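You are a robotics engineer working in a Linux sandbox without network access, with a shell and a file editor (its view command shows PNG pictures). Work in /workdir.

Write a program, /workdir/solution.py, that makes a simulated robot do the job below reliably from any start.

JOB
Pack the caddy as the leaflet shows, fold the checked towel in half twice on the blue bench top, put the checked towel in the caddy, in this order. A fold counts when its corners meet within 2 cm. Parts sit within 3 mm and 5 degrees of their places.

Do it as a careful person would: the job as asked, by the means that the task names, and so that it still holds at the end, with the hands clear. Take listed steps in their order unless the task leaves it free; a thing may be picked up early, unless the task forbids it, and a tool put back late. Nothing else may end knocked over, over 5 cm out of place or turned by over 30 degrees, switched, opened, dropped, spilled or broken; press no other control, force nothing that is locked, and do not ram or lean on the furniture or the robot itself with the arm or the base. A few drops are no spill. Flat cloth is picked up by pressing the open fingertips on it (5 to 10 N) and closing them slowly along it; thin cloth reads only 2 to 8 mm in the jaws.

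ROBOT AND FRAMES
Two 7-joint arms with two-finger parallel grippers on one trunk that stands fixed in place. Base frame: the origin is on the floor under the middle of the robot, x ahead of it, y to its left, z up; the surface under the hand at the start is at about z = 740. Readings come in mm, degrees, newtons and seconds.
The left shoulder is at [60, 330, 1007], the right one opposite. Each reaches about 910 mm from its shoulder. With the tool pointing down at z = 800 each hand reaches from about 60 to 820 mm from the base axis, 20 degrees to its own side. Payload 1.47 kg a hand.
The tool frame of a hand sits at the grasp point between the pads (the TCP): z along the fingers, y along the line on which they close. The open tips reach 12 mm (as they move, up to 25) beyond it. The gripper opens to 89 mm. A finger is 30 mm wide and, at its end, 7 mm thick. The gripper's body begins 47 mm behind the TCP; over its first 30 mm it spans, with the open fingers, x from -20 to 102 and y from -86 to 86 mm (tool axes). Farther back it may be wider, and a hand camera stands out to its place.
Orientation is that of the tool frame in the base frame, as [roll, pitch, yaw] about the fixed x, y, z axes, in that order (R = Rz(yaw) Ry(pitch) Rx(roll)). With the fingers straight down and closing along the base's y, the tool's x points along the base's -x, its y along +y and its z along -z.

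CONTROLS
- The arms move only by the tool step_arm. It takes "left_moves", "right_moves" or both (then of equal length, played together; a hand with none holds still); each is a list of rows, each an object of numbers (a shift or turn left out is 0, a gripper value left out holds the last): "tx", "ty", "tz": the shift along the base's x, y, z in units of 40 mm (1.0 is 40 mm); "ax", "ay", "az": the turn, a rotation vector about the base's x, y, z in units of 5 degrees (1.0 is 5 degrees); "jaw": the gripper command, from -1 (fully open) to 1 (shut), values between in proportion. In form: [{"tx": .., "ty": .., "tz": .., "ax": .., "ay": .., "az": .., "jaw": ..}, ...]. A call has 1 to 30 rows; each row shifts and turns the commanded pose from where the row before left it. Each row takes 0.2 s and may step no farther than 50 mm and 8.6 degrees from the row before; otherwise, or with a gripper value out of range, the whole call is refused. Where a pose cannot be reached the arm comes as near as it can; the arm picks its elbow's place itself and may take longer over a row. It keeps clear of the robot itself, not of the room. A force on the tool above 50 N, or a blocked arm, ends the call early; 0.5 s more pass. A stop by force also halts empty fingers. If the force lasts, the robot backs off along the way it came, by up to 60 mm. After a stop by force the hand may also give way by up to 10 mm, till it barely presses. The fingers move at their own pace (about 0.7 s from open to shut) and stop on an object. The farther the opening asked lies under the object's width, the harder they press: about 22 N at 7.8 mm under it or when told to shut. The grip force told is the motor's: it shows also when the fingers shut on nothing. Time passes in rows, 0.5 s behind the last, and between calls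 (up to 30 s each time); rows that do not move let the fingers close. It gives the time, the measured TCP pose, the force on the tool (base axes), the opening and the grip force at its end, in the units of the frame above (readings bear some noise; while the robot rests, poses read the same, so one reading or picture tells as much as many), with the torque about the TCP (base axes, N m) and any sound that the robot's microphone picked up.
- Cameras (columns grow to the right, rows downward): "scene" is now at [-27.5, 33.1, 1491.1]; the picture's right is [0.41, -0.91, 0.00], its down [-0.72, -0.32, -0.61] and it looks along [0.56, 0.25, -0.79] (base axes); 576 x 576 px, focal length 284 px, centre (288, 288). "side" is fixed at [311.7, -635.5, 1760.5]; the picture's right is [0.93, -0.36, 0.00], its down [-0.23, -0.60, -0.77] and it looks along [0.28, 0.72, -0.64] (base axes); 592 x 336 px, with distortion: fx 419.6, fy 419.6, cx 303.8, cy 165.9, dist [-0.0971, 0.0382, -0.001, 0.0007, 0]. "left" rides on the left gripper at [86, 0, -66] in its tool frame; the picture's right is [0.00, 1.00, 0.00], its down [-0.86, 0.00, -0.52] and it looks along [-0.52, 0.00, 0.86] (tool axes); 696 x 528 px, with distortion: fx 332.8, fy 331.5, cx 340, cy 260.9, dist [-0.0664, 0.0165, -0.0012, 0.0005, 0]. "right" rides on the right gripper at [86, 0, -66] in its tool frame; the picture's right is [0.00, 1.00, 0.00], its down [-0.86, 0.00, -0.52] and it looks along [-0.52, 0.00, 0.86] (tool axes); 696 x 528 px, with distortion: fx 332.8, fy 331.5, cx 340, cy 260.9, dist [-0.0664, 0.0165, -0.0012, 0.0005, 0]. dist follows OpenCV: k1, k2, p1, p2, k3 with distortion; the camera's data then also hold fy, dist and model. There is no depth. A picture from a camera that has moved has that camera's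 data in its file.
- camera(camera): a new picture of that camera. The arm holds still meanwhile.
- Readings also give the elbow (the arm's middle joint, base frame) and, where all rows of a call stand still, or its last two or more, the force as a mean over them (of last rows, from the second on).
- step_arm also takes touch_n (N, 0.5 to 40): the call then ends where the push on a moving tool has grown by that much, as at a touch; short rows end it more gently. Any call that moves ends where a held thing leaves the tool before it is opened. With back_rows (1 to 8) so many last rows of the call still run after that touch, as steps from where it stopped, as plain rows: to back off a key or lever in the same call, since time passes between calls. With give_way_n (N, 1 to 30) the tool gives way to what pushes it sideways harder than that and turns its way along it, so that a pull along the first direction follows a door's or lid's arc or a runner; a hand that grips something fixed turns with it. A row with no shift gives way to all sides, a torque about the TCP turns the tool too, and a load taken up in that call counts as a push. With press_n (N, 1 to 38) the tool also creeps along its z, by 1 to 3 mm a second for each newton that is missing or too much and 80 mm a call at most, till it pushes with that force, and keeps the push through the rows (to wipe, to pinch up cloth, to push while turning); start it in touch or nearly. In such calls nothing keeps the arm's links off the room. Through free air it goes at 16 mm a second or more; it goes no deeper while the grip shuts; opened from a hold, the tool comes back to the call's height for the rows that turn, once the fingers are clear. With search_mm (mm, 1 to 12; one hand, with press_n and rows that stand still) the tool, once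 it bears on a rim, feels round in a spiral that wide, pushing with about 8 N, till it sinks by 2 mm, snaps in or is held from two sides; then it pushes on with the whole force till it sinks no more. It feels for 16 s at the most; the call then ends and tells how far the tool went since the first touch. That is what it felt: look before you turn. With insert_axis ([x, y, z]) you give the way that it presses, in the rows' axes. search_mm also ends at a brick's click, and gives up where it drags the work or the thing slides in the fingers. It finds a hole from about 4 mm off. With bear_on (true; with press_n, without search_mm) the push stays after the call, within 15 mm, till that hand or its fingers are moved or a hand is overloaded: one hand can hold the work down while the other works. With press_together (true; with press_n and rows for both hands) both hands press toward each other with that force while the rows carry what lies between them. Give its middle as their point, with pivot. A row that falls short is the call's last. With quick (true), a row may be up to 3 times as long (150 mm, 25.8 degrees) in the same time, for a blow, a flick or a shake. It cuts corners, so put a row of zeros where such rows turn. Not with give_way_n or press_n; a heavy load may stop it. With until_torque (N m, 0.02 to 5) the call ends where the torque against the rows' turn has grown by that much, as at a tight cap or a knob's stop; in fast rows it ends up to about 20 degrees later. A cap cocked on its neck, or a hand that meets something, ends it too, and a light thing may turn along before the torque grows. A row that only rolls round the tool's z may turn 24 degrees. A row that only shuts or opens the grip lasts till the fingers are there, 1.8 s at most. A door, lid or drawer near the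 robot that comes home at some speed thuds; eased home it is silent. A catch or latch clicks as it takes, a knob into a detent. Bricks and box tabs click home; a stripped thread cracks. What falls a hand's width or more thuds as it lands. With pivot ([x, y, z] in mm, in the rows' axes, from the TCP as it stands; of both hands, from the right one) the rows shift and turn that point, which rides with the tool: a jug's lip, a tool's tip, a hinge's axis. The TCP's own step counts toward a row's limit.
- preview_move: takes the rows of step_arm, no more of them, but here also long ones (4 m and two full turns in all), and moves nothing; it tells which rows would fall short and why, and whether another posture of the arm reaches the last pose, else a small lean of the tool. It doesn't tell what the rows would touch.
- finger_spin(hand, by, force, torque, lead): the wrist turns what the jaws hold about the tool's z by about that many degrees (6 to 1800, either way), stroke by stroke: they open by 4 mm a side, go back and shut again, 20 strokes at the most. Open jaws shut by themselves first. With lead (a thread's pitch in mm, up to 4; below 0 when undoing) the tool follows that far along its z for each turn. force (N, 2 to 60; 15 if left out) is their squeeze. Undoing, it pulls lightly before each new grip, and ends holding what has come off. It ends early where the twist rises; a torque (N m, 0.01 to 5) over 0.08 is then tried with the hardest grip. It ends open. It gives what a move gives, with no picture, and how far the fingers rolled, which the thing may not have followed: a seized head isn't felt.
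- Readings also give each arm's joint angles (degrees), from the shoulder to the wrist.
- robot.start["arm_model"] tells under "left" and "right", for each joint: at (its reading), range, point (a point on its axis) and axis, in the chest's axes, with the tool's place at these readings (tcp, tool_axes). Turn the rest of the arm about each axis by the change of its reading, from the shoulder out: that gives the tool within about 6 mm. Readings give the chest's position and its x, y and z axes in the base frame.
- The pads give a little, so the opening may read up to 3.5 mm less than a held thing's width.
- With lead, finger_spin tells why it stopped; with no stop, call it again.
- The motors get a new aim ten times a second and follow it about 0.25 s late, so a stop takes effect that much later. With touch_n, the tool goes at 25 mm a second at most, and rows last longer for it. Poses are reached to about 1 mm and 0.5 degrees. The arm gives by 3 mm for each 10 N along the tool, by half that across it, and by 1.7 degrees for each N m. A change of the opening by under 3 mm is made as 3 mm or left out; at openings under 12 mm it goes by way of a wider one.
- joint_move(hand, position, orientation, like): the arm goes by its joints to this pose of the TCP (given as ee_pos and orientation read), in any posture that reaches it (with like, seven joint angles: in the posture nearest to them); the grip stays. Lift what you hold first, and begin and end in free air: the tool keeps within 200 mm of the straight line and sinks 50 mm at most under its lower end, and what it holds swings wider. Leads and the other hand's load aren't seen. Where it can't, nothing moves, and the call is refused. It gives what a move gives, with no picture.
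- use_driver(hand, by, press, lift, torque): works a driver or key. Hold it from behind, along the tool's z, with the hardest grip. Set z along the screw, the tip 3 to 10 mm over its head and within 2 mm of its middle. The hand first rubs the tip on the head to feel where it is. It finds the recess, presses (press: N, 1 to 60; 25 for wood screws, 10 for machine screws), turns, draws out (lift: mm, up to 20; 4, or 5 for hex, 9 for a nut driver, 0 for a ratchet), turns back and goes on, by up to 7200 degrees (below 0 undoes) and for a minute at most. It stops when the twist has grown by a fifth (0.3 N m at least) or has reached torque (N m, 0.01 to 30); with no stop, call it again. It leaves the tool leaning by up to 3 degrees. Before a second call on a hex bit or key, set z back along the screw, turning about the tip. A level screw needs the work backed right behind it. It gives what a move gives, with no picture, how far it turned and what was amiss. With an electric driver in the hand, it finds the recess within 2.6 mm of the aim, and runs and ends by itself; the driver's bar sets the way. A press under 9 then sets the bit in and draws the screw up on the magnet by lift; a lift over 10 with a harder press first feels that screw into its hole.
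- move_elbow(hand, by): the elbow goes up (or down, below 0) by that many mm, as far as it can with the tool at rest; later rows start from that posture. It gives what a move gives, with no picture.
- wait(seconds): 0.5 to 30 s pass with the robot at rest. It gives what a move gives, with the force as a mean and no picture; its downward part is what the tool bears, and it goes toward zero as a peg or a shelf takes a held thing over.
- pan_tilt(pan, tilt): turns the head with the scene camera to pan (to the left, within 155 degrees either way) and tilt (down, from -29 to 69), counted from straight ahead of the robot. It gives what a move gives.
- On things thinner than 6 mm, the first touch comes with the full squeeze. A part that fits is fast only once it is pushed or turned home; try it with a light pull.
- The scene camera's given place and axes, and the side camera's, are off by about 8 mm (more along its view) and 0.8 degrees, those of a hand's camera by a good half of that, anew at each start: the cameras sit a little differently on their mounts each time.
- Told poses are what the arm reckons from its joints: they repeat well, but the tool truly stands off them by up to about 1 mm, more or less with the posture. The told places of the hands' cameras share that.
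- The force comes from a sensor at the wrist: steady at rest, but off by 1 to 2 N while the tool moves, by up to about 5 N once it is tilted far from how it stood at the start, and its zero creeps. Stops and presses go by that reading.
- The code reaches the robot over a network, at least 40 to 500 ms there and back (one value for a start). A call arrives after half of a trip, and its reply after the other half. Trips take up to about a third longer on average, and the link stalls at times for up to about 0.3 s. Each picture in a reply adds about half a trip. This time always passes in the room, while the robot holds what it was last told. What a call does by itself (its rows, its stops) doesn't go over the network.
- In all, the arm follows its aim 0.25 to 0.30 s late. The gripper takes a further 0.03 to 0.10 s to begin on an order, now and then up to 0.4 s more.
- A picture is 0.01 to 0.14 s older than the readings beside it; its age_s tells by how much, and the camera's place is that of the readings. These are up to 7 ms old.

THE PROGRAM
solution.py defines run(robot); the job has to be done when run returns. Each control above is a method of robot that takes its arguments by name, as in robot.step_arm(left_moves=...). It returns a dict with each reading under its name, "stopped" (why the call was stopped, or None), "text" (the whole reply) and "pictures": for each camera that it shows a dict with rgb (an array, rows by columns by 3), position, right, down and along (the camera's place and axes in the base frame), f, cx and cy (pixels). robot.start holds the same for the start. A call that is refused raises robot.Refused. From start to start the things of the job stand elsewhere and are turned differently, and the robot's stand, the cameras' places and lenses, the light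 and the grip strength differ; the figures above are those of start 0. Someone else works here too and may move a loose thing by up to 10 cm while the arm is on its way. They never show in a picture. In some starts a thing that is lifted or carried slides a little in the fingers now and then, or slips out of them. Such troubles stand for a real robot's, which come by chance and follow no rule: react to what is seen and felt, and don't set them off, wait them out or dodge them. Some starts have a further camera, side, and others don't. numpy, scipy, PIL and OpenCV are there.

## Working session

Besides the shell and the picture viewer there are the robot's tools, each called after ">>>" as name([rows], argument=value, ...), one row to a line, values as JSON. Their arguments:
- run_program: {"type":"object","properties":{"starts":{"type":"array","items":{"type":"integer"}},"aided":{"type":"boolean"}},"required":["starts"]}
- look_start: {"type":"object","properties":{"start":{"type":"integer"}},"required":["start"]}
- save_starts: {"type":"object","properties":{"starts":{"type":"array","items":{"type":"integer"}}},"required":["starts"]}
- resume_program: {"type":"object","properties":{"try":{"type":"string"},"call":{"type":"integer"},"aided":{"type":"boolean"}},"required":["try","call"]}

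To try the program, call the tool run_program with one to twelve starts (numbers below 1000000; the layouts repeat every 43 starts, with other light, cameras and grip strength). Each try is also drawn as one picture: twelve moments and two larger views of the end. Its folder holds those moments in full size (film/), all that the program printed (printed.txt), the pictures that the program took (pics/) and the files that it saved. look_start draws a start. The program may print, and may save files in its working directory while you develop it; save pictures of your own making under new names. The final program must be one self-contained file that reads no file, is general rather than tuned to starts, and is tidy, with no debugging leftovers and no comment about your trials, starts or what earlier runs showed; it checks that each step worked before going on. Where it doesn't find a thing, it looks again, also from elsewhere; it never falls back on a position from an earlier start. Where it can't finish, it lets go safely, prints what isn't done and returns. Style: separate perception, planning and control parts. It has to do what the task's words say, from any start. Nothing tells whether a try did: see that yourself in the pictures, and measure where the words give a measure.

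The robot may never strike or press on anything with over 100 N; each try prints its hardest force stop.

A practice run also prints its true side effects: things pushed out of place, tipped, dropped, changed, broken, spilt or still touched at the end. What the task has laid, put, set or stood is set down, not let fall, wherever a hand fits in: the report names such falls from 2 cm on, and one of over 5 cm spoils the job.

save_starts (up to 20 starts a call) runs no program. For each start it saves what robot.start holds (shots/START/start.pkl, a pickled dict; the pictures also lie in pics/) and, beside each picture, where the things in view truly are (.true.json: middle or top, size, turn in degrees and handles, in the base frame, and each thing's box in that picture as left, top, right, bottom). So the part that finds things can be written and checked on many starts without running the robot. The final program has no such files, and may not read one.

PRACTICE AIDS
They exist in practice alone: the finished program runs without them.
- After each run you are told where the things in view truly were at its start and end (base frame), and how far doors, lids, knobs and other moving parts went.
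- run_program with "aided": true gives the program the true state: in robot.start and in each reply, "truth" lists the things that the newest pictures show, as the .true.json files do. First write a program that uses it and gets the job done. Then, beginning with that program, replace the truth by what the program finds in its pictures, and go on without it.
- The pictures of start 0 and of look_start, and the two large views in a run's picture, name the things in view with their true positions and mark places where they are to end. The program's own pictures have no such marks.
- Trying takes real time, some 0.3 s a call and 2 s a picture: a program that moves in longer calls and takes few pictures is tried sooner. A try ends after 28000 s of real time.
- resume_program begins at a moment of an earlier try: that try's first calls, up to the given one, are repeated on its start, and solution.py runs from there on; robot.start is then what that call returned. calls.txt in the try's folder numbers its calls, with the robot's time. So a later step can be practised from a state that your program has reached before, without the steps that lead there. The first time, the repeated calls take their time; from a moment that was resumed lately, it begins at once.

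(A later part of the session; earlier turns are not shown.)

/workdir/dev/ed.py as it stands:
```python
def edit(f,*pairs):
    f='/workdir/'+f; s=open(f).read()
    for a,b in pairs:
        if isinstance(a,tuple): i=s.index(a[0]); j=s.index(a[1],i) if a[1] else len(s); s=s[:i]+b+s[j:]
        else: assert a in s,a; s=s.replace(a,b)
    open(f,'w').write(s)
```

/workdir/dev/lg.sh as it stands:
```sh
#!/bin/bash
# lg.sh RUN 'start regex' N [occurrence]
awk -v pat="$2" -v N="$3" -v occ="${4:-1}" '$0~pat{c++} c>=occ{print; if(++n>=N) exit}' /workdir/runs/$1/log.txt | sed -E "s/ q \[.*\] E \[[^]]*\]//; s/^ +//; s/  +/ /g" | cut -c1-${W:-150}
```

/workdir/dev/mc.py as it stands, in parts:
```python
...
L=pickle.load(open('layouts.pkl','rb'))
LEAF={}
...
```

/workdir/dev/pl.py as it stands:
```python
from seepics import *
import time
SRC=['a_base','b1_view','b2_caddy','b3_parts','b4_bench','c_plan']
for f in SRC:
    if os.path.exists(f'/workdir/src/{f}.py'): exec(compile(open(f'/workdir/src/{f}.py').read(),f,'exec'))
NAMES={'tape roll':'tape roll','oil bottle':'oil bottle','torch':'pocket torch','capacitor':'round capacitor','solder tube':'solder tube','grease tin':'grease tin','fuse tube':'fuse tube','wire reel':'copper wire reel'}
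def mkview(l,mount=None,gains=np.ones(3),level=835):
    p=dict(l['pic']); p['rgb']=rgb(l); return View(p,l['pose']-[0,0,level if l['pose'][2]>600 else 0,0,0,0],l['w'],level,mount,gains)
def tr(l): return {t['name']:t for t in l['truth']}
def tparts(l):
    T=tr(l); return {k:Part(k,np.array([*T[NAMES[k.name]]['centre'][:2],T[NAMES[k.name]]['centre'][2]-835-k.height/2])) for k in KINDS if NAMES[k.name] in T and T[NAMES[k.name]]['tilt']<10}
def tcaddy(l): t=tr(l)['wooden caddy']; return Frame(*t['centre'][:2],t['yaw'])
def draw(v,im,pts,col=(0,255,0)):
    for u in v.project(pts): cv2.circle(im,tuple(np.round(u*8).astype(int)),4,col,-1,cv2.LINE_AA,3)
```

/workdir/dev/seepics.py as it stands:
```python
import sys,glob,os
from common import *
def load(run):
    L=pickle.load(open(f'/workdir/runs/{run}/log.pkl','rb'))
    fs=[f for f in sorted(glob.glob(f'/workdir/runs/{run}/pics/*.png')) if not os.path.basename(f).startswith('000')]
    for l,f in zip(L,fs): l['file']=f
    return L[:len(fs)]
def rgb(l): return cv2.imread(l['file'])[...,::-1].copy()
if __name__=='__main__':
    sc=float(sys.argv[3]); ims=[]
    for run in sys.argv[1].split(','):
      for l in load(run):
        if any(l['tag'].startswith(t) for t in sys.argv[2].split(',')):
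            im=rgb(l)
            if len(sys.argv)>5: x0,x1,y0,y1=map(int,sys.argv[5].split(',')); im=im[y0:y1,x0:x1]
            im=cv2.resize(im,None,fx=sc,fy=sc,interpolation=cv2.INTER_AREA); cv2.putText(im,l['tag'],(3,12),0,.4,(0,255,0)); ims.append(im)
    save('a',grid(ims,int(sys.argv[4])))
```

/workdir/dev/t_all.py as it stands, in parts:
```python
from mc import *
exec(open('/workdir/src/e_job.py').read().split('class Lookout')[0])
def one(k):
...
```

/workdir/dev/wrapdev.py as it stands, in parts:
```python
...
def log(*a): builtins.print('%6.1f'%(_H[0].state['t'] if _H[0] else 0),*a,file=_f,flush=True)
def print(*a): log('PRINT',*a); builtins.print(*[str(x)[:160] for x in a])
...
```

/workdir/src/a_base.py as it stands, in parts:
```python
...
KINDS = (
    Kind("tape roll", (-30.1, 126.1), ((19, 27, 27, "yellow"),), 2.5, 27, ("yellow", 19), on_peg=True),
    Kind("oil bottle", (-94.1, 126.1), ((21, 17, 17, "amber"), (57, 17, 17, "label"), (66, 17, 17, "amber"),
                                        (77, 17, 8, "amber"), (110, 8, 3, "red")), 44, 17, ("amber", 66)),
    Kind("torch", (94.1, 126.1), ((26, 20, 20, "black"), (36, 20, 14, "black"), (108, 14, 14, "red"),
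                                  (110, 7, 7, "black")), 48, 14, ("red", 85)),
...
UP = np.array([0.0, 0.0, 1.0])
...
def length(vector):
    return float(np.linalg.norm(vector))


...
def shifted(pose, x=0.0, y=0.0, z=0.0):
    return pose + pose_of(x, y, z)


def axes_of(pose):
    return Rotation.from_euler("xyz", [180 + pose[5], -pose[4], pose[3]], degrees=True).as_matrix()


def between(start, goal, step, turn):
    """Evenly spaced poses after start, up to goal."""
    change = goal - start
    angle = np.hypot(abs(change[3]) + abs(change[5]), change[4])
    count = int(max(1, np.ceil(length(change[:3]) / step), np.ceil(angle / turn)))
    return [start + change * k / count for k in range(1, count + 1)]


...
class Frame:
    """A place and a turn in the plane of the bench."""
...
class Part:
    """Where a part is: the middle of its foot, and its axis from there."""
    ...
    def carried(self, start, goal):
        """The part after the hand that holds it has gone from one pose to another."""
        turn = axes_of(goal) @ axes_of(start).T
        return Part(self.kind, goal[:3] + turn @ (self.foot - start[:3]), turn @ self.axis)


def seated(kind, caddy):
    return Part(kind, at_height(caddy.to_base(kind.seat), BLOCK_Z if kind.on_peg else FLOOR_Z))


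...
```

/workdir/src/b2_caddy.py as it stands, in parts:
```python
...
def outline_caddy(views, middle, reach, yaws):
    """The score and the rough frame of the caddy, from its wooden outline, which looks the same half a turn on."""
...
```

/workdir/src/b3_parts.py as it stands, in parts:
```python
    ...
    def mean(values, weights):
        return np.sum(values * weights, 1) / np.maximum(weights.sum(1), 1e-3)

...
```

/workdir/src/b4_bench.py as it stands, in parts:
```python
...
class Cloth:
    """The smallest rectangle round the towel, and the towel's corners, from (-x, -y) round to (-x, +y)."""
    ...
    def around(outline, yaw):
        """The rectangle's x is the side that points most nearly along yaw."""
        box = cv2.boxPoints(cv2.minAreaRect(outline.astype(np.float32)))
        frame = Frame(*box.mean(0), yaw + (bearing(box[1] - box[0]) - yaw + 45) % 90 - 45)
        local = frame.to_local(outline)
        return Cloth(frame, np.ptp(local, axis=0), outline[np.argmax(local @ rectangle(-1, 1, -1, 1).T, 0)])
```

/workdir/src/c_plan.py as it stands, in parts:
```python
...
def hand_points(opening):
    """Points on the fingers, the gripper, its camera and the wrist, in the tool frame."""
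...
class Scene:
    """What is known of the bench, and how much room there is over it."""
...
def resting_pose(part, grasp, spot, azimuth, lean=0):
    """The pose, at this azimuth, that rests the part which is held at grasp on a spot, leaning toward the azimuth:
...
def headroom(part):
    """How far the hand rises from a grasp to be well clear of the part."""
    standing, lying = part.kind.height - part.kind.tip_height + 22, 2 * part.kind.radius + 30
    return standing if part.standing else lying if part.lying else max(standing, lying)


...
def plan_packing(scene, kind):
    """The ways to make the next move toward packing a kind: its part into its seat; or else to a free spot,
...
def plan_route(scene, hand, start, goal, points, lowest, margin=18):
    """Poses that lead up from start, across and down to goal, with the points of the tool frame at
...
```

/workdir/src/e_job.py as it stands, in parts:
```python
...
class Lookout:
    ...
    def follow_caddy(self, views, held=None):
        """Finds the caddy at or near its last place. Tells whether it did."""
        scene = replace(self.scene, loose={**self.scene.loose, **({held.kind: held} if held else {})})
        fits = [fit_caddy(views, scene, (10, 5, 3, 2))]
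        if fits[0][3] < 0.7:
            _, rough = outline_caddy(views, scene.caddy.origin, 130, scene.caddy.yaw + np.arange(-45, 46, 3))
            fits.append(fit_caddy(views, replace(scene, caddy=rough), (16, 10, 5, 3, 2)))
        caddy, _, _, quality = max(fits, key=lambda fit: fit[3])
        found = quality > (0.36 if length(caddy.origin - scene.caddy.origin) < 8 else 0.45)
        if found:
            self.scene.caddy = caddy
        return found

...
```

>>> run_program(starts=[108,110,111,112,113,114], aided=true)

```text
start 108: the program ran to its end; ended at 850 s after 427 calls; force stops 0; side effects: none; picture: runs/059_start108/film.png
truly, at the start (base frame, mm): wooden caddy middle [431.0, 691.0, 861.0], turned -21.0 degrees; oil bottle middle [647.0, 150.0, 890.0], turned -116.0 degrees; tape roll middle [633.0, 266.0, 844.0], turned -55.0 degrees; round capacitor middle [700.0, -66.0, 869.0], turned -4.0 degrees; pocket torch middle [752.0, 275.0, 890.0], turned 145.0 degrees; grease tin middle [597.0, 385.0, 858.0], turned -101.0 degrees; solder tube middle [593.0, -33.0, 872.0], turned -64.0 degrees; copper wire reel middle [775.0, 194.0, 860.0], turned 121.0 degrees; fuse tube middle [690.0, 16.0, 862.0], turned -122.0 degrees; checked towel middle [385.0, 173.0, 836.0], its own corners [[239.0, -1.0, 836.0], [518.0, -8.0, 836.0], [523.0, 346.0, 836.0], [254.0, 356.0, 836.0]], 99% lying open; blue bench top top [635.0, 395.0, 835.0], turned -90.0 degrees; caddy top [410.0, 637.0, 843.0], turned -21.0 degrees
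truly, at the end (base frame, mm): wooden caddy middle [431.0, 691.0, 861.0], turned -21.0 degrees; oil bottle middle [388.0, 842.0, 898.0], turned -83.0 degrees; tape roll middle [447.0, 820.0, 874.0], turned 41.0 degrees; round capacitor middle [505.0, 798.0, 877.0], turned -158.0 degrees; pocket torch middle [562.0, 776.0, 898.0], turned -171.0 degrees; grease tin middle [365.0, 785.0, 866.0], turned -40.0 degrees; solder tube middle [425.0, 762.0, 880.0], turned 28.0 degrees; copper wire reel middle [483.0, 741.0, 868.0], turned 122.0 degrees; fuse tube middle [541.0, 719.0, 870.0], turned 65.0 degrees; checked towel middle [385.0, 173.0, 836.0], its own corners [[239.0, -1.0, 836.0], [518.0, -8.0, 836.0], [523.0, 346.0, 836.0], [254.0, 356.0, 836.0]], 99% lying open; blue bench top top [635.0, 395.0, 835.0], turned -90.0 degrees; caddy top [410.0, 637.0, 843.0], turned -21.0 degrees
Packing the tape roll: drop 4.
Packing the torch: stopped in row 11 (left hand): the held thing left the tool; the commanded pose is now the measured one.
Packing the capacitor: stopped in row 23 (left hand): the held thing left the tool; the commanded pose is now the measured one.
Packing the grease tin: drop 14.
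Packing the grease tin: drop 7.
Packing the fuse tube: stopped in row 12 (left hand): the held thing left the tool; the commanded pose is now the measured one.
Packing the fuse tube: it slipped out.
Packing the wire reel: drop 4.
Giving up: end of test.
Not done: the first fold, the second fold, putting the towel in the caddy.

start 110: the program ran to its end; ended at 1138 s after 584 calls; force stops 0; side effects: cd capacitor on the floor; picture: runs/059_start110/film.png
truly, at the start (base frame, mm): wooden caddy middle [387.0, 586.0, 861.0], turned -106.0 degrees; oil bottle middle [744.0, -13.0, 890.0], turned 66.0 degrees; tape roll middle [687.0, 62.0, 844.0], turned -34.0 degrees; round capacitor middle [573.0, 227.0, 869.0], turned -159.0 degrees; pocket torch middle [516.0, 358.0, 890.0], turned -11.0 degrees; grease tin middle [688.0, 334.0, 858.0], turned -13.0 degrees; solder tube middle [363.0, -54.0, 872.0], turned 119.0 degrees; copper wire reel middle [536.0, 55.0, 860.0], turned 53.0 degrees; fuse tube middle [522.0, -56.0, 862.0], turned 87.0 degrees; checked towel middle [361.0, 145.0, 836.0], its own corners [[221.0, -33.0, 836.0], [500.0, -32.0, 836.0], [494.0, 322.0, 836.0], [224.0, 324.0, 836.0]], 99% lying open; blue bench top top [585.0, 345.0, 835.0], turned -90.0 degrees; caddy top [331.0, 602.0, 843.0], turned -106.0 degrees
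truly, at the end (base frame, mm): wooden caddy middle [386.0, 585.0, 861.0], turned -106.0 degrees; oil bottle middle [534.0, 639.0, 898.0], turned 126.0 degrees; tape roll middle [516.0, 579.0, 874.0], turned -3.0 degrees; round capacitor middle [966.0, 455.0, 14.0], turned -158.0 degrees; pocket torch middle [481.0, 460.0, 898.0], turned 10.0 degrees; grease tin middle [475.0, 658.0, 866.0], turned 112.0 degrees; solder tube middle [457.0, 596.0, 880.0], turned 154.0 degrees; copper wire reel middle [439.0, 537.0, 868.0], turned 90.0 degrees; fuse tube middle [422.0, 476.0, 870.0], turned 151.0 degrees; checked towel middle [361.0, 145.0, 836.0], its own corners [[221.0, -33.0, 836.0], [500.0, -32.0, 836.0], [494.0, 322.0, 836.0], [224.0, 324.0, 836.0]], 99% lying open; blue bench top top [585.0, 345.0, 835.0], turned -90.0 degrees; caddy top [331.0, 602.0, 843.0], turned -106.0 degrees; caddy leaflet middle [716.0, 648.0, 968.0], turned -96.0 degrees; open fan base middle [540.0, -540.0, 775.0], turned -90.0 degrees; run capacitor middle [481.0, -333.0, 749.0], turned -91.0 degrees
Packing the tape roll: drop 7.
Packing the torch: drop 4.
Packing the capacitor: stopped in row 11 (left hand): the held thing left the tool; the commanded pose is now the measured one.
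The capacitor is nowhere to be seen.
Packing the grease tin: drop 4.
Packing the grease tin: drop 7.
Packing the wire reel: drop 14.
Packing the wire reel: drop 4.
Packing the wire reel: stopped in row 1 (left hand): the held thing left the tool; the commanded pose is now the measured one.
Packing the capacitor: the camera could not be brought into place.
The capacitor is nowhere to be seen.
Giving up: end of test.
Not done: packing the capacitor, the first fold, the second fold, putting the towel in the caddy.

start 111: the program ran to its end; ended at 750 s after 369 calls; force stops 0; side effects: none; picture: runs/059_start111/film.png
truly, at the start (base frame, mm): wooden caddy middle [339.0, 761.0, 861.0], turned -7.0 degrees; oil bottle middle [586.0, 237.0, 890.0], turned -72.0 degrees; tape roll middle [591.0, 137.0, 844.0], turned -91.0 degrees; round capacitor middle [542.0, 58.0, 869.0], turned 67.0 degrees; pocket torch middle [532.0, 599.0, 890.0], turned 14.0 degrees; grease tin middle [614.0, 403.0, 858.0], turned -19.0 degrees; solder tube middle [470.0, 27.0, 872.0], turned 23.0 degrees; copper wire reel middle [674.0, 75.0, 860.0], turned 77.0 degrees; fuse tube middle [655.0, 285.0, 862.0], turned -110.0 degrees; checked towel middle [347.0, 250.0, 836.0], its own corners [[241.0, 49.0, 836.0], [515.0, 101.0, 836.0], [445.0, 448.0, 836.0], [180.0, 401.0, 836.0]], 100% lying open; blue bench top top [585.0, 495.0, 835.0], turned -90.0 degrees; caddy top [331.0, 703.0, 843.0], turned -7.0 degrees
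truly, at the end (base frame, mm): wooden caddy middle [339.0, 761.0, 861.0], turned -7.0 degrees; oil bottle middle [261.0, 898.0, 898.0], turned -31.0 degrees; tape roll middle [325.0, 890.0, 874.0], turned 160.0 degrees; round capacitor middle [386.0, 882.0, 877.0], turned -124.0 degrees; pocket torch middle [447.0, 874.0, 898.0], turned 46.0 degrees; grease tin middle [253.0, 836.0, 866.0], turned 32.0 degrees; solder tube middle [316.0, 830.0, 880.0], turned 132.0 degrees; copper wire reel middle [379.0, 822.0, 868.0], turned -127.0 degrees; fuse tube middle [440.0, 814.0, 870.0], turned -63.0 degrees; checked towel middle [347.0, 250.0, 836.0], its own corners [[241.0, 49.0, 836.0], [515.0, 101.0, 836.0], [445.0, 448.0, 836.0], [180.0, 401.0, 836.0]], 100% lying open; blue bench top top [585.0, 495.0, 835.0], turned -90.0 degrees; caddy top [332.0, 704.0, 843.0], turned -7.0 degrees; dustpan middle [-40.0, 810.0, 832.0], turned 90.0 degrees; open fan base middle [540.0, -390.0, 775.0], turned -90.0 degrees; caddy leaflet middle [701.0, 726.0, 968.0], turned -97.0 degrees
Packing the tape roll: drop 10.
Packing the grease tin: drop 4.
Packing the grease tin: drop 10.
Packing the wire reel: drop 14.
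Packing the wire reel: drop 14.
Giving up: end of test.
Not done: the first fold, the second fold, putting the towel in the caddy.

start 112: the program ran to its end; ended at 1992 s after 1023 calls; force stops 0; side effects: none; picture: runs/059_start112/film.png
truly, at the start (base frame, mm): wooden caddy middle [456.0, 590.0, 861.0], turned -98.0 degrees; oil bottle middle [766.0, 364.0, 890.0], turned -19.0 degrees; tape roll middle [731.0, 264.0, 844.0], turned -66.0 degrees; round capacitor middle [474.0, -65.0, 869.0], turned 176.0 degrees; pocket torch middle [583.0, 328.0, 890.0], turned -7.0 degrees; grease tin middle [699.0, 389.0, 858.0], turned -90.0 degrees; solder tube middle [625.0, 61.0, 872.0], turned -33.0 degrees; copper wire reel middle [580.0, 400.0, 860.0], turned 87.0 degrees; fuse tube middle [620.0, 171.0, 862.0], turned 58.0 degrees; checked towel middle [411.0, 195.0, 836.0], its own corners [[271.0, 17.0, 836.0], [550.0, 18.0, 836.0], [544.0, 372.0, 836.0], [274.0, 374.0, 836.0]], 99% lying open; blue bench top top [635.0, 395.0, 835.0], turned -90.0 degrees; caddy top [399.0, 599.0, 843.0], turned -98.0 degrees
truly, at the end (base frame, mm): wooden caddy middle [697.0, 392.0, 861.0], turned -80.0 degrees; oil bottle middle [307.0, 735.0, 890.0], turned -21.0 degrees; tape roll middle [485.0, 546.0, 844.0], turned 92.0 degrees; round capacitor middle [366.0, -27.0, 869.0], turned -172.0 degrees; pocket torch middle [494.0, 498.0, 853.0], turned -41.0 degrees; grease tin middle [688.0, 444.0, 867.0], turned 179.0 degrees; solder tube middle [425.0, 632.0, 872.0], turned 28.0 degrees; copper wire reel middle [508.0, 474.0, 914.0], turned -172.0 degrees; fuse tube middle [506.0, 469.0, 862.0], turned 87.0 degrees; checked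 towel middle [424.0, 176.0, 839.0], its own corners [[269.0, 18.0, 836.0], [548.0, 14.0, 836.0], [565.0, 195.0, 836.0], [357.0, 359.0, 836.0]], 81% lying open; blue bench top top [635.0, 395.0, 835.0], turned -90.0 degrees; caddy top [640.0, 382.0, 843.0], turned -80.0 degrees; caddy leaflet middle [900.0, 657.0, 968.0], turned -75.0 degrees
Packing the tape roll: drop 7.
Packing the tape roll: the left hand did not get to its pose.
Packing the tape roll: the fingers met something on their way down.
Packing the tape roll: the fingers met something on their way down.
Packing the tape roll: the fingers met something on their way down.
Packing the tape roll: the fingers met something on their way down.
Packing the oil bottle: stopped in row 3 (left hand): the held thing left the tool; the commanded pose is now the measured one.
Packing the torch: stopped in row 3 (left hand): the held thing left the tool; the commanded pose is now the measured one.
Packing the torch: stopped in row 3 (left hand): the held thing left the tool; the commanded pose is now the measured one.
Packing the torch: the left hand did not get to its pose.
Packing the torch: stopped in row 3 (left hand): the held thing left the tool; the commanded pose is now the measured one.
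Packing the torch: the fingers met something on their way down.
Packing the torch: the fingers met something on their way down.
Packing the capacitor: the fingers met something on their way down.
Packing the capacitor: the fingers met something on their way down.
Packing the capacitor: the fingers met something on their way down.
Packing the capacitor: the fingers met something on their way down.
Packing the grease tin: stopped in row 17 (left hand): the held thing left the tool; the commanded pose is now the measured one.
Packing the grease tin: there is no way to move it.
Packing the grease tin: the fingers met something on their way down.
Packing the grease tin: the fingers met something on their way down.
Packing the grease tin: the fingers met something on their way down.
Packing the grease tin: the fingers met something on their way down.
Packing the fuse tube: the fingers met something on their way down.
Packing the fuse tube: the fingers met something on their way down.
Packing the fuse tube: the fingers met something on their way down.
Packing the fuse tube: the fingers met something on their way down.
Packing the fuse tube: the fingers met something on their way down.
Packing the fuse tube: the fingers met something on their way down.
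Packing the wire reel: the left hand did not get to its pose.
The wire reel is nowhere to be seen.
Giving up: the camera could not be brought into place.
Not done: packing the tape roll, packing the oil bottle, packing the torch, packing the capacitor, packing the solder tube, packing the grease tin, packing the

start 113: the program ran to its end; ended at 1186 s after 591 calls; force stops 0; side effects: none; picture: runs/059_start113/film.png
truly, at the start (base frame, mm): wooden caddy middle [424.0, 685.0, 861.0], turned -11.0 degrees; oil bottle middle [506.0, 409.0, 890.0], turned -121.0 degrees; tape roll middle [627.0, 110.0, 844.0], turned 109.0 degrees; round capacitor middle [587.0, 221.0, 869.0], turned -65.0 degrees; pocket torch middle [685.0, 410.0, 890.0], turned -149.0 degrees; grease tin middle [680.0, 315.0, 858.0], turned -172.0 degrees; solder tube middle [552.0, -51.0, 872.0], turned -166.0 degrees; copper wire reel middle [670.0, 218.0, 860.0], turned 103.0 degrees; fuse tube middle [663.0, -116.0, 862.0], turned -113.0 degrees; checked towel middle [390.0, 164.0, 836.0], its own corners [[268.0, -27.0, 836.0], [545.0, 2.0, 836.0], [504.0, 354.0, 836.0], [236.0, 328.0, 836.0]], 100% lying open; blue bench top top [635.0, 395.0, 835.0], turned -90.0 degrees; caddy top [413.0, 628.0, 843.0], turned -11.0 degrees
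truly, at the end (base frame, mm): wooden caddy middle [424.0, 685.0, 861.0], turned -11.0 degrees; oil bottle middle [355.0, 826.0, 898.0], turned -102.0 degrees; tape roll middle [417.0, 814.0, 874.0], turned 36.0 degrees; round capacitor middle [480.0, 803.0, 877.0], turned -25.0 degrees; pocket torch middle [540.0, 792.0, 898.0], turned 140.0 degrees; grease tin middle [344.0, 765.0, 866.0], turned -132.0 degrees; solder tube middle [406.0, 753.0, 880.0], turned -55.0 degrees; copper wire reel middle [467.0, 743.0, 868.0], turned -71.0 degrees; fuse tube middle [529.0, 731.0, 870.0], turned -33.0 degrees; checked towel middle [390.0, 164.0, 836.0], its own corners [[268.0, -27.0, 836.0], [545.0, 2.0, 836.0], [504.0, 354.0, 836.0], [236.0, 328.0, 836.0]], 100% lying open; blue bench top top [635.0, 395.0, 835.0], turned -90.0 degrees; caddy top [413.0, 628.0, 843.0], turned -11.0 degrees; caddy leaflet middle [703.0, 708.0, 968.0], turned -91.0 degrees
Packing the tape roll: drop 10.
Packing the tape roll: stopped in row 11 (left hand): the held thing left the tool; the commanded pose is now the measured one.
Packing the tape roll: stopped in row 12 (left hand): the held thing left the tool; the commanded pose is now the measured one.
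Packing the torch: drop 10.
Packing the torch: it did not go into its seat.
Packing the grease tin: drop 14.
Packing the grease tin: stopped in row 3 (left hand): the held thing left the tool; the commanded pose is now the measured one.
Packing the grease tin: drop 4.
Packing the wire reel: drop 4.
Packing the wire reel: drop 7.
Giving up: end of test.
Not done: the first fold, the second fold, putting the towel in the caddy.

start 114: the program ran to its end; ended at 928 s after 479 calls; force stops 0; side effects: none; picture: runs/059_start114/film.png
truly, at the start (base frame, mm): wooden caddy middle [450.0, 768.0, 861.0], turned 16.0 degrees; oil bottle middle [562.0, 64.0, 890.0], turned 10.0 degrees; tape roll middle [727.0, 357.0, 844.0], turned -135.0 degrees; round capacitor middle [834.0, 382.0, 869.0], turned -100.0 degrees; pocket torch middle [587.0, 545.0, 890.0], turned -90.0 degrees; grease tin middle [637.0, 466.0, 858.0], turned -18.0 degrees; solder tube middle [507.0, -10.0, 872.0], turned 52.0 degrees; copper wire reel middle [605.0, 352.0, 860.0], turned -172.0 degrees; fuse tube middle [667.0, 135.0, 862.0], turned 172.0 degrees; checked towel middle [384.0, 288.0, 836.0], its own corners [[251.0, 104.0, 836.0], [530.0, 117.0, 836.0], [508.0, 471.0, 836.0], [239.0, 461.0, 836.0]], 99% lying open; blue bench top top [635.0, 495.0, 835.0], turned -90.0 degrees; caddy top [466.0, 712.0, 843.0], turned 16.0 degrees
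truly, at the end (base frame, mm): wooden caddy middle [450.0, 765.0, 861.0], turned 16.0 degrees; oil bottle middle [326.0, 861.0, 898.0], turned 92.0 degrees; tape roll middle [388.0, 878.0, 874.0], turned -18.0 degrees; round capacitor middle [447.0, 895.0, 877.0], turned -68.0 degrees; pocket torch middle [507.0, 912.0, 898.0], turned -58.0 degrees; grease tin middle [342.0, 802.0, 866.0], turned -63.0 degrees; solder tube middle [405.0, 819.0, 880.0], turned -176.0 degrees; copper wire reel middle [463.0, 836.0, 868.0], turned -174.0 degrees; fuse tube middle [523.0, 853.0, 870.0], turned -112.0 degrees; checked towel middle [384.0, 288.0, 836.0], its own corners [[251.0, 104.0, 836.0], [530.0, 117.0, 836.0], [508.0, 471.0, 836.0], [239.0, 461.0, 836.0]], 99% lying open; blue bench top top [635.0, 495.0, 835.0], turned -90.0 degrees; caddy top [466.0, 709.0, 843.0], turned 16.0 degrees; dustpan middle [10.0, 810.0, 832.0], turned 90.0 degrees
Packing the tape roll: drop 14.
Packing the capacitor: there is no free way for the hand.
Packing the grease tin: drop 7.
Packing the grease tin: drop 10.
Packing the wire reel: drop 10.
Packing the wire reel: drop 7.
Giving up: end of test.
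Not done: the first fold, the second fold, putting the towel in the caddy.
```

```bash
cd /workdir/dev; ./lg.sh 059_start112 'DROP tape' 70 | grep -v "PIC.*search\|88\.[678]" | head -56; ./lg.sh 059_start110 'transfer ..capa' 22 | tail -17
```

```text
60.6 DROP tape roll 7
60.6 PRINT Packing the tape roll: drop 7.
62.0 . l 3 [579.4, 597.4, 109.9, 27.4, 0.2, -0.3] F [0.0, 0.1, 0.1] w 19.9 0.0 
63.5 . l 4 [579.9, 597.1, 170.1, 27.4, 0.2, -0.3] F [0.0, 0.4, 0.1] w 19.9 0.1 
63.5 > search_for (tape roll [579.7, 597.5, 95.8])
65.4 . l 6 [553.5, 548.7, 227.9, 62.2, 21.2, 0.2] F [0.0, 0.2, 0.9] w 88.9 0.1 
68.2 . l 9 [399.3, 329.2, 329.8, 0.1, 0.1, 0.2] F [0.2, 0.1, 0.4] w 88.9 0.0 
68.2 > unwind (left)
74.2 . l 8 [523.9, 604.2, 228.4, -7.6, 21.1, 0.1] F [-0.1, 0.3, 0.4] w 88.9 0.1 
74.2 fit_caddy (F(454.9,590.7,262.0) -1.69 [] 0.81)
74.2 > note_packed ((. .) (tape roll))
74.2 refine_part (1.05 tape@[574.5, 590.8, 30.0])
74.2 refine_part (1.00 tape@[576.0, 592.8, 52.0])
74.2 search_part (1.05 tape@[574.6, 590.7, 30.0])
74.2 search_part (0.60 tape@[578.6, 593.3, 57.0] ax[0.81, 0.58, 0.0])
74.2 > study (tape@[574.6, 590.7, 30.0] (. .))
79.0 . l 15 [573.4, 594.0, 172.7, 101.8, -4.7, -0.1] F [-0.1, 0.2, 0.1] w 88.9 0.0 
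79.0 PIC 11 study
82.8 . l 13 [479.5, 542.7, 123.7, 27.1, 47.8, -0.3] F [-0.2, 0.8, 0.1] w 88.9 0.1 
82.8 PIC 12 study
86.5 . l 9 [401.3, 330.6, 329.9, -0.1, -0.0, 0.1] F [0.1, 0.1, 0.0] w 88.9 0.0 
86.5 > unwind (left)
91.4 . l 9 [576.7, 589.3, 173.9, -48.3, -5.0, 0.0] F [0.0, 0.3, 0.2] w 88.9 0.1 
91.4 PIC 13 study
91.4 > note_packed ((. . .) (tape roll))
91.4 refine_part (0.43 tape@[578.3, 597.5, 30.0])
91.4 refine_part (0.41 tape@[574.7, 598.8, 52.0])
91.4 refine_part (0.66 tape@[574.8, 588.4, 30.0])
91.4 search_askew (1.08 tape@[578.7, 594.5, 44.6] ax[-0.38, -0.48, 0.79])
91.4 study True
91.4 search_for True
91.4 > transfer ((tape@[578.7, 594.5, 44.6] ax[-0.38, -0.48, 0.79] [565.3, 582.2, 64.4, 26.8, 42.0, 0.0] [305.8, -66.1, 0.0] -58.18 0))
96.8 . l 12 [564.4, 581.5, 149.1, 26.7, 42.0, 0.3] F [-0.6, 0.8, 0.1] w 72.1 0.1 
96.8 PIC 14 approach
96.8 > follow_parts ((.))
96.8 refine_part (0.78 grea@[697.3, 390.4, 0.0])
96.8 refine_part (1.06 tape@[578.2, 595.0, 44.6] ax[-0.39, -0.48, 0.79])
96.8 refine_part (1.06 tape@[578.2, 595.0, 44.6] ax[-0.39, -0.48, 0.79])
96.8 > take (tape@[578.2, 595.0, 44.6] ax[-0.39, -0.48, 0.79] [564.8, 582.7, 64.4, 26.8, 42.0, 0.0])
98.0 . l 1 [565.2, 582.9, 140.3, 26.7, 41.9, 0.3] F [-0.6, 0.5, 0.6] w 72.1 0.1 
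101.8 . l 16 ('touch_n', 6) [565.3, 582.4, 65.5, 26.6, 41.9, -0.4] F [-0.8, 0.4, 0.0] w 72.1 0.0 
105.1 . l 8 [565.1, 582.9, 65.6, 26.7, 41.9, -0.4] F [-1.0, 0.5, 0.1] w 56.0 27.5 
106.3 . l 3 [564.9, 583.2, 132.6, 26.8, 41.8, -0.4] F [-0.6, 0.8, -0.2] w 56.0 27.3 
106.3 PIC 15 lift
106.3 find_held_part tape@[580.2, 590.7, 111.6] ax[-0.52, -0.25, 0.82]
106.3 > set_down ([304.8, -64.4, 27.0, -58.2, 6.7, 0.0])
112.2 . l 25 [305.5, -65.7, 51.3, -58.1, 7.0, 0.1] F [-0.5, 0.3, -0.4] w 56.0 27.2 
114.5 . l 12 ('touch_n', 3) [305.2, -64.5, 33.1, -58.0, 7.0, 0.1] F [0.0, 0.1, 0.8] w 56.0 27.4 stopped in row 8 (left hand): the force on the tool ch
116.0 . l 3 [305.3, -64.6, 33.2, -58.0, 6.5, 0.1] F [-0.2, 0.5, 0.2] w 62.6 0.1 
117.2 . l 3 [304.7, -64.1, 81.9, -57.9, 6.5, 0.1] F [-0.2, 0.2, -0.1] w 62.6 0.2 
117.2 PIC 16 transfer
117.2 > search_for (tape roll [306.3, -66.2, 15.6])
119.5 . l 7 [255.5, -44.5, 226.8, -23.2, 21.1, -0.4] F [-0.5, 0.9, -0.5] w 88.9 0.1 
122.2 . l 9 [309.5, -10.6, 228.1, -93.6, 21.3, 0.2] F [-0.1, 0.5, 0.2] w 88.9 0.0 
122.2 fit_caddy (F(454.9,590.7,262.0) 0.00 [] 0.00)
122.2 outline_caddy (0.02 F(352.9,461.7,307.0))
294.1 refine_part (1.06 capa@[572.0, 227.4, 0.0])
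294.1 refine_part (1.06 capa@[572.0, 227.4, 0.0])
294.1 > take (capa@[572.0, 227.4, 0.0] [572.0, 227.4, 53.7, -11.3, 0.0, 0.0])
295.3 . l 1 [572.2, 228.2, 107.7, -11.2, 0.1, 0.3] F [-0.1, -0.7, 0.4] w 46.1 0.1 
298.2 . l 11 ('touch_n', 6) [571.6, 226.7, 53.8, -11.3, 0.1, 0.3] F [-0.1, -0.6, 0.5] w 46.1 0.2 
300.7 . l 8 [571.8, 226.8, 53.9, -11.3, -0.2, -0.1] F [0.0, -0.6, 0.4] w 27.5 23.7 
301.8 . l 2 [572.2, 226.8, 100.1, -11.3, -0.2, -0.1] F [0.0, -0.5, 0.0] w 27.5 23.9 
301.8 PIC 47 lift
301.8 find_held_part capa@[572.3, 226.7, 46.2]
301.8 > seat (33.56)
304.9 . l 20 [535.0, 374.2, 234.0, 11.4, -0.0, -0.2] F [0.0, -1.0, 0.5] w 0.0 20.4 stopped in row 11 (left hand): the held thing left the tool; the co
304.9 PRINT Packing the capacitor: stopped in row 11 (left hand): the held thing left the tool; the commanded pose is now the measured one.
306.4 . l 3 [535.1, 374.6, 234.1, 11.4, -0.0, -0.1] F [0.1, -0.5, 0.5] w 20.1 0.0 
307.3 . l 1 [535.1, 374.6, 234.0, 11.4, -0.0, -0.1] F [0.2, -0.3, 0.6] w 20.1 0.0 
307.3 > search_for (capacitor [535.2, 374.2, 214.6])
309.0 . l 5 [492.4, 338.6, 227.6, 40.3, 21.1, 0.1] F [-0.2, -0.8, 0.4] w 88.7 0.1 
309.0 PIC 48 search_for
```

```bash
cd /workdir/dev; ./lg.sh 059_start112 'PIC 16 transfer' 100 | grep -v "PIC.*search\|88\.[6789]" | head -70
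```

```text
117.2 PIC 16 transfer
117.2 > search_for (tape roll [306.3, -66.2, 15.6])
122.2 fit_caddy (F(454.9,590.7,262.0) 0.00 [] 0.00)
122.2 outline_caddy (0.02 F(352.9,461.7,307.0))
122.2 fit_caddy (F(432.1,414.8,270.0) 0.02 [] 0.50)
122.2 > note_packed ((. .) (tape roll))
122.2 refine_part (0.00 tape@[558.2, 445.0, 30.0])
122.2 refine_part (0.00 tape@[558.2, 445.0, 52.0])
122.2 search_part (1.22 tape@[301.3, -65.1, 0.0])
122.2 search_part (0.43 tape@[314.0, -83.0, 27.0] ax[-0.56, 0.83, 0.0])
122.2 > study (tape@[301.3, -65.1, 0.0] (. .))
127.0 PIC 19 study
131.6 PIC 20 study
131.6 > note_packed ((. . .) (tape roll))
131.6 refine_part (0.07 tape@[551.4, 445.9, 30.0])
131.6 refine_part (0.00 tape@[558.2, 445.0, 52.0])
131.6 refine_part (1.10 tape@[301.0, -65.1, 0.0])
131.6 search_askew (1.11 tape@[300.8, -65.0, -1.1] ax[0.01, -0.0, 1.0])
131.6 study True
131.6 search_for True
131.6 > transfer ((tape@[301.0, -65.1, 0.0] [301.0, -65.1, 24.4, -58.6, 0.0, 0.0] [558.2, 445.0, 30.0] -37.01 0))
136.8 . l 13 [301.3, -65.2, 62.7, -58.4, -0.0, 0.1] F [-0.1, 0.5, 0.4] w 71.8 0.0 
136.8 PIC 21 approach
136.8 > follow_parts ((.))
136.8 refine_part (1.11 tape@[301.3, -65.6, 0.0])
136.8 refine_part (1.11 tape@[301.3, -65.6, 0.0])
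136.8 > take (tape@[301.3, -65.6, 0.0] [301.3, -65.6, 24.4, -58.6, 0.0, 0.0])
138.0 . l 1 [301.3, -65.5, 55.0, -58.4, 0.1, 0.1] F [-0.2, 0.2, 0.4] w 71.8 0.1 
140.1 . l 7 ('touch_n', 6) [300.8, -65.2, 24.1, -58.9, -0.0, 0.1] F [-0.2, 0.5, 0.3] w 71.8 0.0 
142.7 . l 8 [300.8, -65.2, 24.3, -58.9, -0.0, 0.1] F [-0.1, 0.3, 0.5] w 52.8 26.1 
143.6 . l 1 [301.0, -64.8, 45.9, -58.9, -0.1, 0.1] F [-0.4, 0.5, 0.1] w 52.8 26.9 
143.6 PIC 22 lift
143.6 find_held_part tape@[301.3, -65.2, 21.6]
143.6 > seat (-37.01)
148.7 . l 21 [556.7, 445.2, 110.9, -37.0, -0.0, -0.3] F [-0.2, 0.4, -0.3] w 52.8 26.6 
148.7 PIC 23 seat
148.7 find_held_part tape@[557.1, 444.8, 86.6]
148.7 fit_caddy (F(431.2,416.5,268.5) -2.35 [] 0.07)
148.7 outline_caddy (0.23 F(456.1,543.8,264.0))
148.7 fit_caddy (F(446.1,542.9,262.1) -9.50 [] 0.23)
150.6 . l 4 [558.3, 444.4, 201.5, -37.0, 0.2, -0.1] F [0.0, 0.0, -0.2] w 52.8 26.7 
150.6 PIC 24 seat
150.6 find_held_part tape@[558.8, 444.0, 177.2]
150.6 fit_caddy (F(431.0,413.4,268.4) -9.78 [] 0.09)
150.6 outline_caddy (0.20 F(453.1,543.8,264.0))
150.6 fit_caddy (F(442.7,541.6,261.9) -3.74 [] 0.21)
150.6 seat False
150.6 > set_down ([305.5, 733.4, 24.3, 58.7, 0.0, 0.0])
154.7 . l 15 [307.7, 736.2, 62.1, 58.8, 0.8, -0.7] F [0.8, -3.2, 19.8] w 53.2 27.9 
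158.8 . l 17 [397.1, 326.7, 318.2, -0.2, -0.8, 1.0] F [0.4, 0.3, -0.2] w 53.2 27.4 
158.8 > unwind (left)
163.9 . l 18 [307.9, 736.4, 61.7, 58.4, 0.8, -0.9] F [-0.8, -4.2, 21.0] w 53.5 27.7 
163.9 PRINT Packing the tape roll: the left hand did not get to its pose.
164.9 . l 7 ('touch_n', 3) [306.8, 737.2, 61.2, 58.5, 0.6, -1.0] F [-0.8, 0.3, 1.6] w 53.2 27.8 stopped in row 2 (left hand): the force on the tool ch
166.4 . l 3 [307.7, 736.8, 61.0, 58.5, 0.6, -0.9] F [-0.3, 0.2, 0.4] w 73.1 0.1 
168.2 . l 6 [307.6, 736.8, 170.0, 58.4, 0.9, -0.9] F [-0.3, 0.6, 0.4] w 73.1 0.0 
168.2 > search_for (tape roll [308.5, 736.9, 46.9])
172.7 fit_caddy (F(321.2,-2134.4,265.9) 0.00 [] 0.00)
172.7 outline_caddy (0.28 F(447.1,543.8,261.0))
172.7 fit_caddy (F(449.5,539.6,262.1) -1.46 [] 0.19)
172.7 > note_packed ((. .) (tape roll))
172.7 refine_part (0.00 tape@[558.2, 445.0, 30.0])
172.7 refine_part (0.00 tape@[558.2, 445.0, 52.0])
172.7 search_part (1.28 tape@[273.0, 757.7, 0.0])
172.7 search_part (0.52 tape@[298.8, 758.8, 27.0] ax[-1.0, -0.04, 0.0])
172.7 > study (tape@[273.0, 757.7, 0.0] (. .))
177.5 PIC 27 study
182.2 PIC 28 study
182.2 > note_packed ((. . .) (tape roll))
182.2 refine_part (0.26 tape@[567.9, 438.5, 30.0])
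```

```bash
cd /workdir/dev; cat > e1.py <<'E'
from ed import edit
edit('src/e_job.py',
('outline_caddy(views, scene.caddy.origin, 130,','outline_caddy(views, scene.caddy.origin, 200,'),
('''        found = quality > (0.36 if length(caddy.origin - scene.caddy.origin) < 8 else 0.45)
''','''        moved = length(caddy.origin - scene.caddy.origin) > 8 or abs(caddy.yaw - scene.caddy.yaw) > 3
        found = quality > 0.45 and outline_caddy(views, caddy.origin, 0, [caddy.yaw])[0] > 0.15 if moved else quality > 0.36
'''))
E
./py e1.py; rm e1.py; cat > t_route.py <<'E'
from mc import *
def trial(k):
    t,corner=L[k]; out=[]
    for n,kind in enumerate(KINDS):
        s=Scene(corner=corner,caddy=Frame(*t['caddy']),leaflet=LEAF[k],towel=Cloth.around(t['towel'],0),packed=list(KINDS[:n]),loose={q:Part(q,t['parts'][q.name]) for q in KINDS[n:]})
        p=plan_packing(s,kind)[0]
        if p.part.kind!=kind or length(p.spot-seated(kind,s.caddy).foot)>1: continue
        part=s.loose.pop(kind); start=shifted(p.grasp,z=headroom(part)-16); goal=shifted(resting_pose(part,p.grasp,p.spot,p.azimuth),z=57)
        body=np.concatenate([part.points,part.points-UP*12]); pts=np.concatenate([hand_points(2*kind.grip_radius),(body-p.grasp[:3])@axes_of(p.grasp)])
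        t0=time.process_time()
        try: r=[start]+plan_route(s,'left',start,goal,pts,18)
        except Trouble: out.append((k,n,999,0,0,0,0)); continue
        P=np.array([q for a,b in zip(r,r[1:]) for q in between(a,b,10,100)]); h=np.array([part.carried(p.grasp,q).foot[2] for q in P])
        out.append((k,n,h.max(),len(P)*10,h.mean(),time.process_time()-t0,np.sum(np.maximum(h-70,0))*10/1000))
    return out
if __name__=='__main__':
    with Pool(2) as P: R=np.array(sum(P.map(trial,sorted(LEAF)),[]))
    for n,kind in enumerate(KINDS):
        r=R[R[:,1]==n]; print('%-12s'%kind.name,len(r),'max h pct',np.percentile(r[:,2],[10,50,75,90,100]).round(),'len',r[:,3].mean().round(),'mean h',r[:,4].mean().round(),'t',r[:,5].max().round(1),'excess',r[:,6].mean().round(1))
    print(R[R[:,2]>900][:,:2])
E
time OMP_NUM_THREADS=1 ./py t_route.py
```

```text
tape roll    37 max h pct [ 87.  90. 130. 130. 180.] len 648.0 mean h 91.0 t 0.2 excess 18.1
oil bottle   37 max h pct [ 72.  72.  90. 130. 130.] len 719.0 mean h 84.0 t 0.3 excess 11.7
torch        37 max h pct [ 68.  68.  68.  90. 130.] len 442.0 mean h 74.0 t 0.2 excess 4.4
capacitor    37 max h pct [ 65.  90.  90. 130. 180.] len 745.0 mean h 91.0 t 0.3 excess 17.9
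solder tube  37 max h pct [ 65.  65.  90.  90. 130.] len 772.0 mean h 75.0 t 0.2 excess 8.1
grease tin   37 max h pct [ 65. 130. 130. 180. 180.] len 635.0 mean h 107.0 t 0.3 excess 28.6
fuse tube    37 max h pct [ 65.  65.  90. 150. 180.] len 745.0 mean h 80.0 t 0.2 excess 15.9
wire reel    37 max h pct [ 65.  90. 130. 130. 180.] len 687.0 mean h 93.0 t 0.2 excess 19.1
[]
real	1m24.053s
user	2m31.653s
sys	0m1.661s
```

```bash
cd /workdir/dev; cat > t_slips2.py <<'E'
from pl import *
import re
R=[]
for f in sorted(glob.glob('/workdir/runs/0[3-9]*')):
    try: txt=open(f+'/log.txt').read(); L=pickle.load(open(f+'/log.pkl','rb'))
    except Exception: continue
    if '049_start0' in f or '057_start102' in f or '059_start112' in f: continue
    for m in re.finditer(r'([\d.]+) PRINT Packing the ([a-z ]+): (stopped in row \d+ .left hand.: the held|it slipped)(?:.*\n){1,4}?.*> search_for \(([a-z ]+) (\[.*\])',txt):
        t=float(m[1]); name=m[4]; p=np.array(eval(m[5])); kind=next(k for k in KINDS if k.name==name)
        i=next((i for i,l in enumerate(L) if l.get('t',0)>t+1 and l.get('truth') and NAMES[name] in tr(l)),None)
        if i is None: R.append((p[2]-kind.height/2,999,name,0)); continue
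        T=tr(L[i])[NAMES[name]]; R.append((p[2]-kind.height/2,length(np.array(T['centre'][:2])-p[:2]),name,T['tilt']))
print(len(R)); print(' | '.join('h%d d%d %s %d°'%(h,d,n[:4],t) for h,d,n,t in sorted(R)))
E
./py t_slips2.py
```

```text
35
h22 d2 tape 0° | h30 d3 grea 74° | h30 d7 wire 0° | h30 d8 wire 0° | h35 d0 fuse 0° | h43 d40 sold 90° | h46 d4 sold 0° | h60 d47 oil  0° | h61 d44 fuse 89° | h61 d62 wire 0° | h62 d80 fuse 89° | h63 d21 capa 90° | h65 d87 torc 0° | h65 d340 wire 90° | h67 d0 oil  0° | h67 d1 torc 0° | h68 d0 torc 0° | h71 d1 oil  0° | h75 d28 tape 180° | h84 d8 grea 56° | h87 d89 tape 180° | h89 d53 tape 0° | h90 d15 sold 90° | h90 d67 torc 0° | h90 d60 oil  90° | h90 d14 grea 0° | h90 d88 capa 90° | h105 d6 wire 0° | h111 d1 grea 0° | h129 d89 oil  90° | h129 d70 grea 90° | h129 d61 grea 0° | h167 d1 tape 0° | h180 d40 capa 90° | h180 d13 grea 0°
```

```bash
cd /workdir/dev; cat > t1.py <<'E'
from pl import *
L=pickle.load(open('/workdir/runs/059_start110/log.pkl','rb'))
for i,l in enumerate(L):
    if 300<l['t']<400: T=tr(l).get('round capacitor'); print(i,l['tag'],l['t'],T and (T['centre'],T['tilt'],T['yaw']))
E
./py t1.py;  ./lg.sh 059_start110 'PIC 48' 40 | grep -v "PIC.*search\|88\.[6789]" | head -30
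```

```text
47 lift 301.8 ([573.0, 226.0, 916.0], 0, -159.0)
48 search_for 309.0 ([571.0, 356.0, 849.0], 90, 139.0)
49 search_for 311.7 ([571.0, 356.0, 849.0], 90, 139.0)
50 study 316.3 ([571.0, 356.0, 849.0], 90, 139.0)
51 study 320.0 ([571.0, 356.0, 849.0], 90, 139.0)
52 study 327.4 ([571.0, 356.0, 849.0], 90, 139.0)
53 approach 332.3 ([571.0, 356.0, 849.0], 90, 139.0)
54 lift 339.8 ([571.0, 356.0, 891.0], 90, 139.0)
55 transfer 352.0 ([256.0, -120.0, 849.0], 90, -157.0)
56 search_for 354.6 ([256.0, -120.0, 849.0], 90, -157.0)
57 search_for 357.2 ([256.0, -120.0, 849.0], 90, -157.0)
58 study 362.1 ([256.0, -120.0, 849.0], 90, -157.0)
59 study 366.8 ([256.0, -120.0, 849.0], 90, -157.0)
60 approach 371.9 ([321.0, -161.0, 849.0], 90, -69.0)
61 approach 376.5 ([966.0, 455.0, 14.0], 90, -158.0)
62 search_for 380.1 ([966.0, 455.0, 14.0], 90, -158.0)
63 search_for 382.8 ([966.0, 455.0, 14.0], 90, -158.0)
64 study 387.9 ([966.0, 455.0, 14.0], 90, -158.0)
65 study 392.6 ([966.0, 455.0, 14.0], 90, -158.0)
66 search_for 399.1 ([966.0, 455.0, 14.0], 90, -158.0)
311.7 fit_caddy (F(386.3,587.1,253.7) -0.20 [] 0.84)
311.7 > note_packed ((. .) (capacitor))
311.7 refine_part (0.16 capa@[499.6, 516.4, 8.0])
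311.7 refine_part (0.27 capa@[498.4, 520.2, 30.0])
311.7 search_part (0.60 capa@[554.8, 344.9, 0.0])
311.7 search_part (1.21 capa@[548.6, 330.3, 14.0] ax[0.66, 0.75, 0.0])
311.7 > study (capa@[548.6, 330.3, 14.0] ax[0.66, 0.75, 0.0] (. .))
316.3 PIC 50 study
320.0 PIC 51 study
322.8 > unwind (left)
327.4 PIC 52 study
327.4 > note_packed ((. . .) (capacitor))
327.4 refine_part (0.25 capa@[491.6, 527.2, 8.0])
327.4 refine_part (0.21 capa@[499.4, 520.7, 30.0])
327.4 refine_part (1.19 capa@[548.5, 329.9, 14.0] ax[0.65, 0.76, 0.0])
327.4 search_askew (1.19 capa@[548.5, 330.3, 13.8] ax[0.66, 0.75, 0.0])
327.4 study True
327.4 search_for True
327.4 > transfer ((capa@[548.5, 329.9, 14.0] ax[0.65, 0.76, 0.0] [578.5, 364.8, 28.2, -130.7, 0.0, 0.0] [256.3, -117.6, 0.0] -66.32 -90))
332.3 . l 11 [578.7, 364.6, 86.9, -130.3, 0.2, 0.0] F [0.0, -0.6, 0.8] w 45.6 0.0 
332.3 PIC 53 approach
332.3 > follow_parts ((.))
332.3 refine_part (0.88 grea@[688.0, 333.6, 0.0])
332.3 refine_part (1.16 capa@[549.2, 330.7, 14.0] ax[0.65, 0.76, 0.0])
332.3 refine_part (1.16 capa@[549.2, 330.7, 14.0] ax[0.65, 0.76, 0.0])
332.3 > take (capa@[549.2, 330.7, 14.0] ax[0.65, 0.76, 0.0] [579.2, 365.6, 28.2, -130.7, 0.0, 0.0])
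333.5 . l 1 [579.8, 366.5, 78.3, -130.7, 0.2, 0.0] F [0.2, -0.5, 0.8] w 45.6 0.1 
336.5 . l 11 ('touch_n', 6) [578.1, 364.9, 27.1, -130.7, -0.2, 0.1] F [0.2, -0.7, 0.4] w 45.6 0.1 
338.7 . l 8 [578.0, 364.9, 27.2, -130.7, -0.2, 0.1] F [0.3, -0.7, 0.6] w 27.2 23.7 
339.8 . l 2 [578.0, 364.8, 68.3, -130.7, -0.1, 0.0] F [-0.1, -0.6, 0.0] w 27.2 24.0 
```

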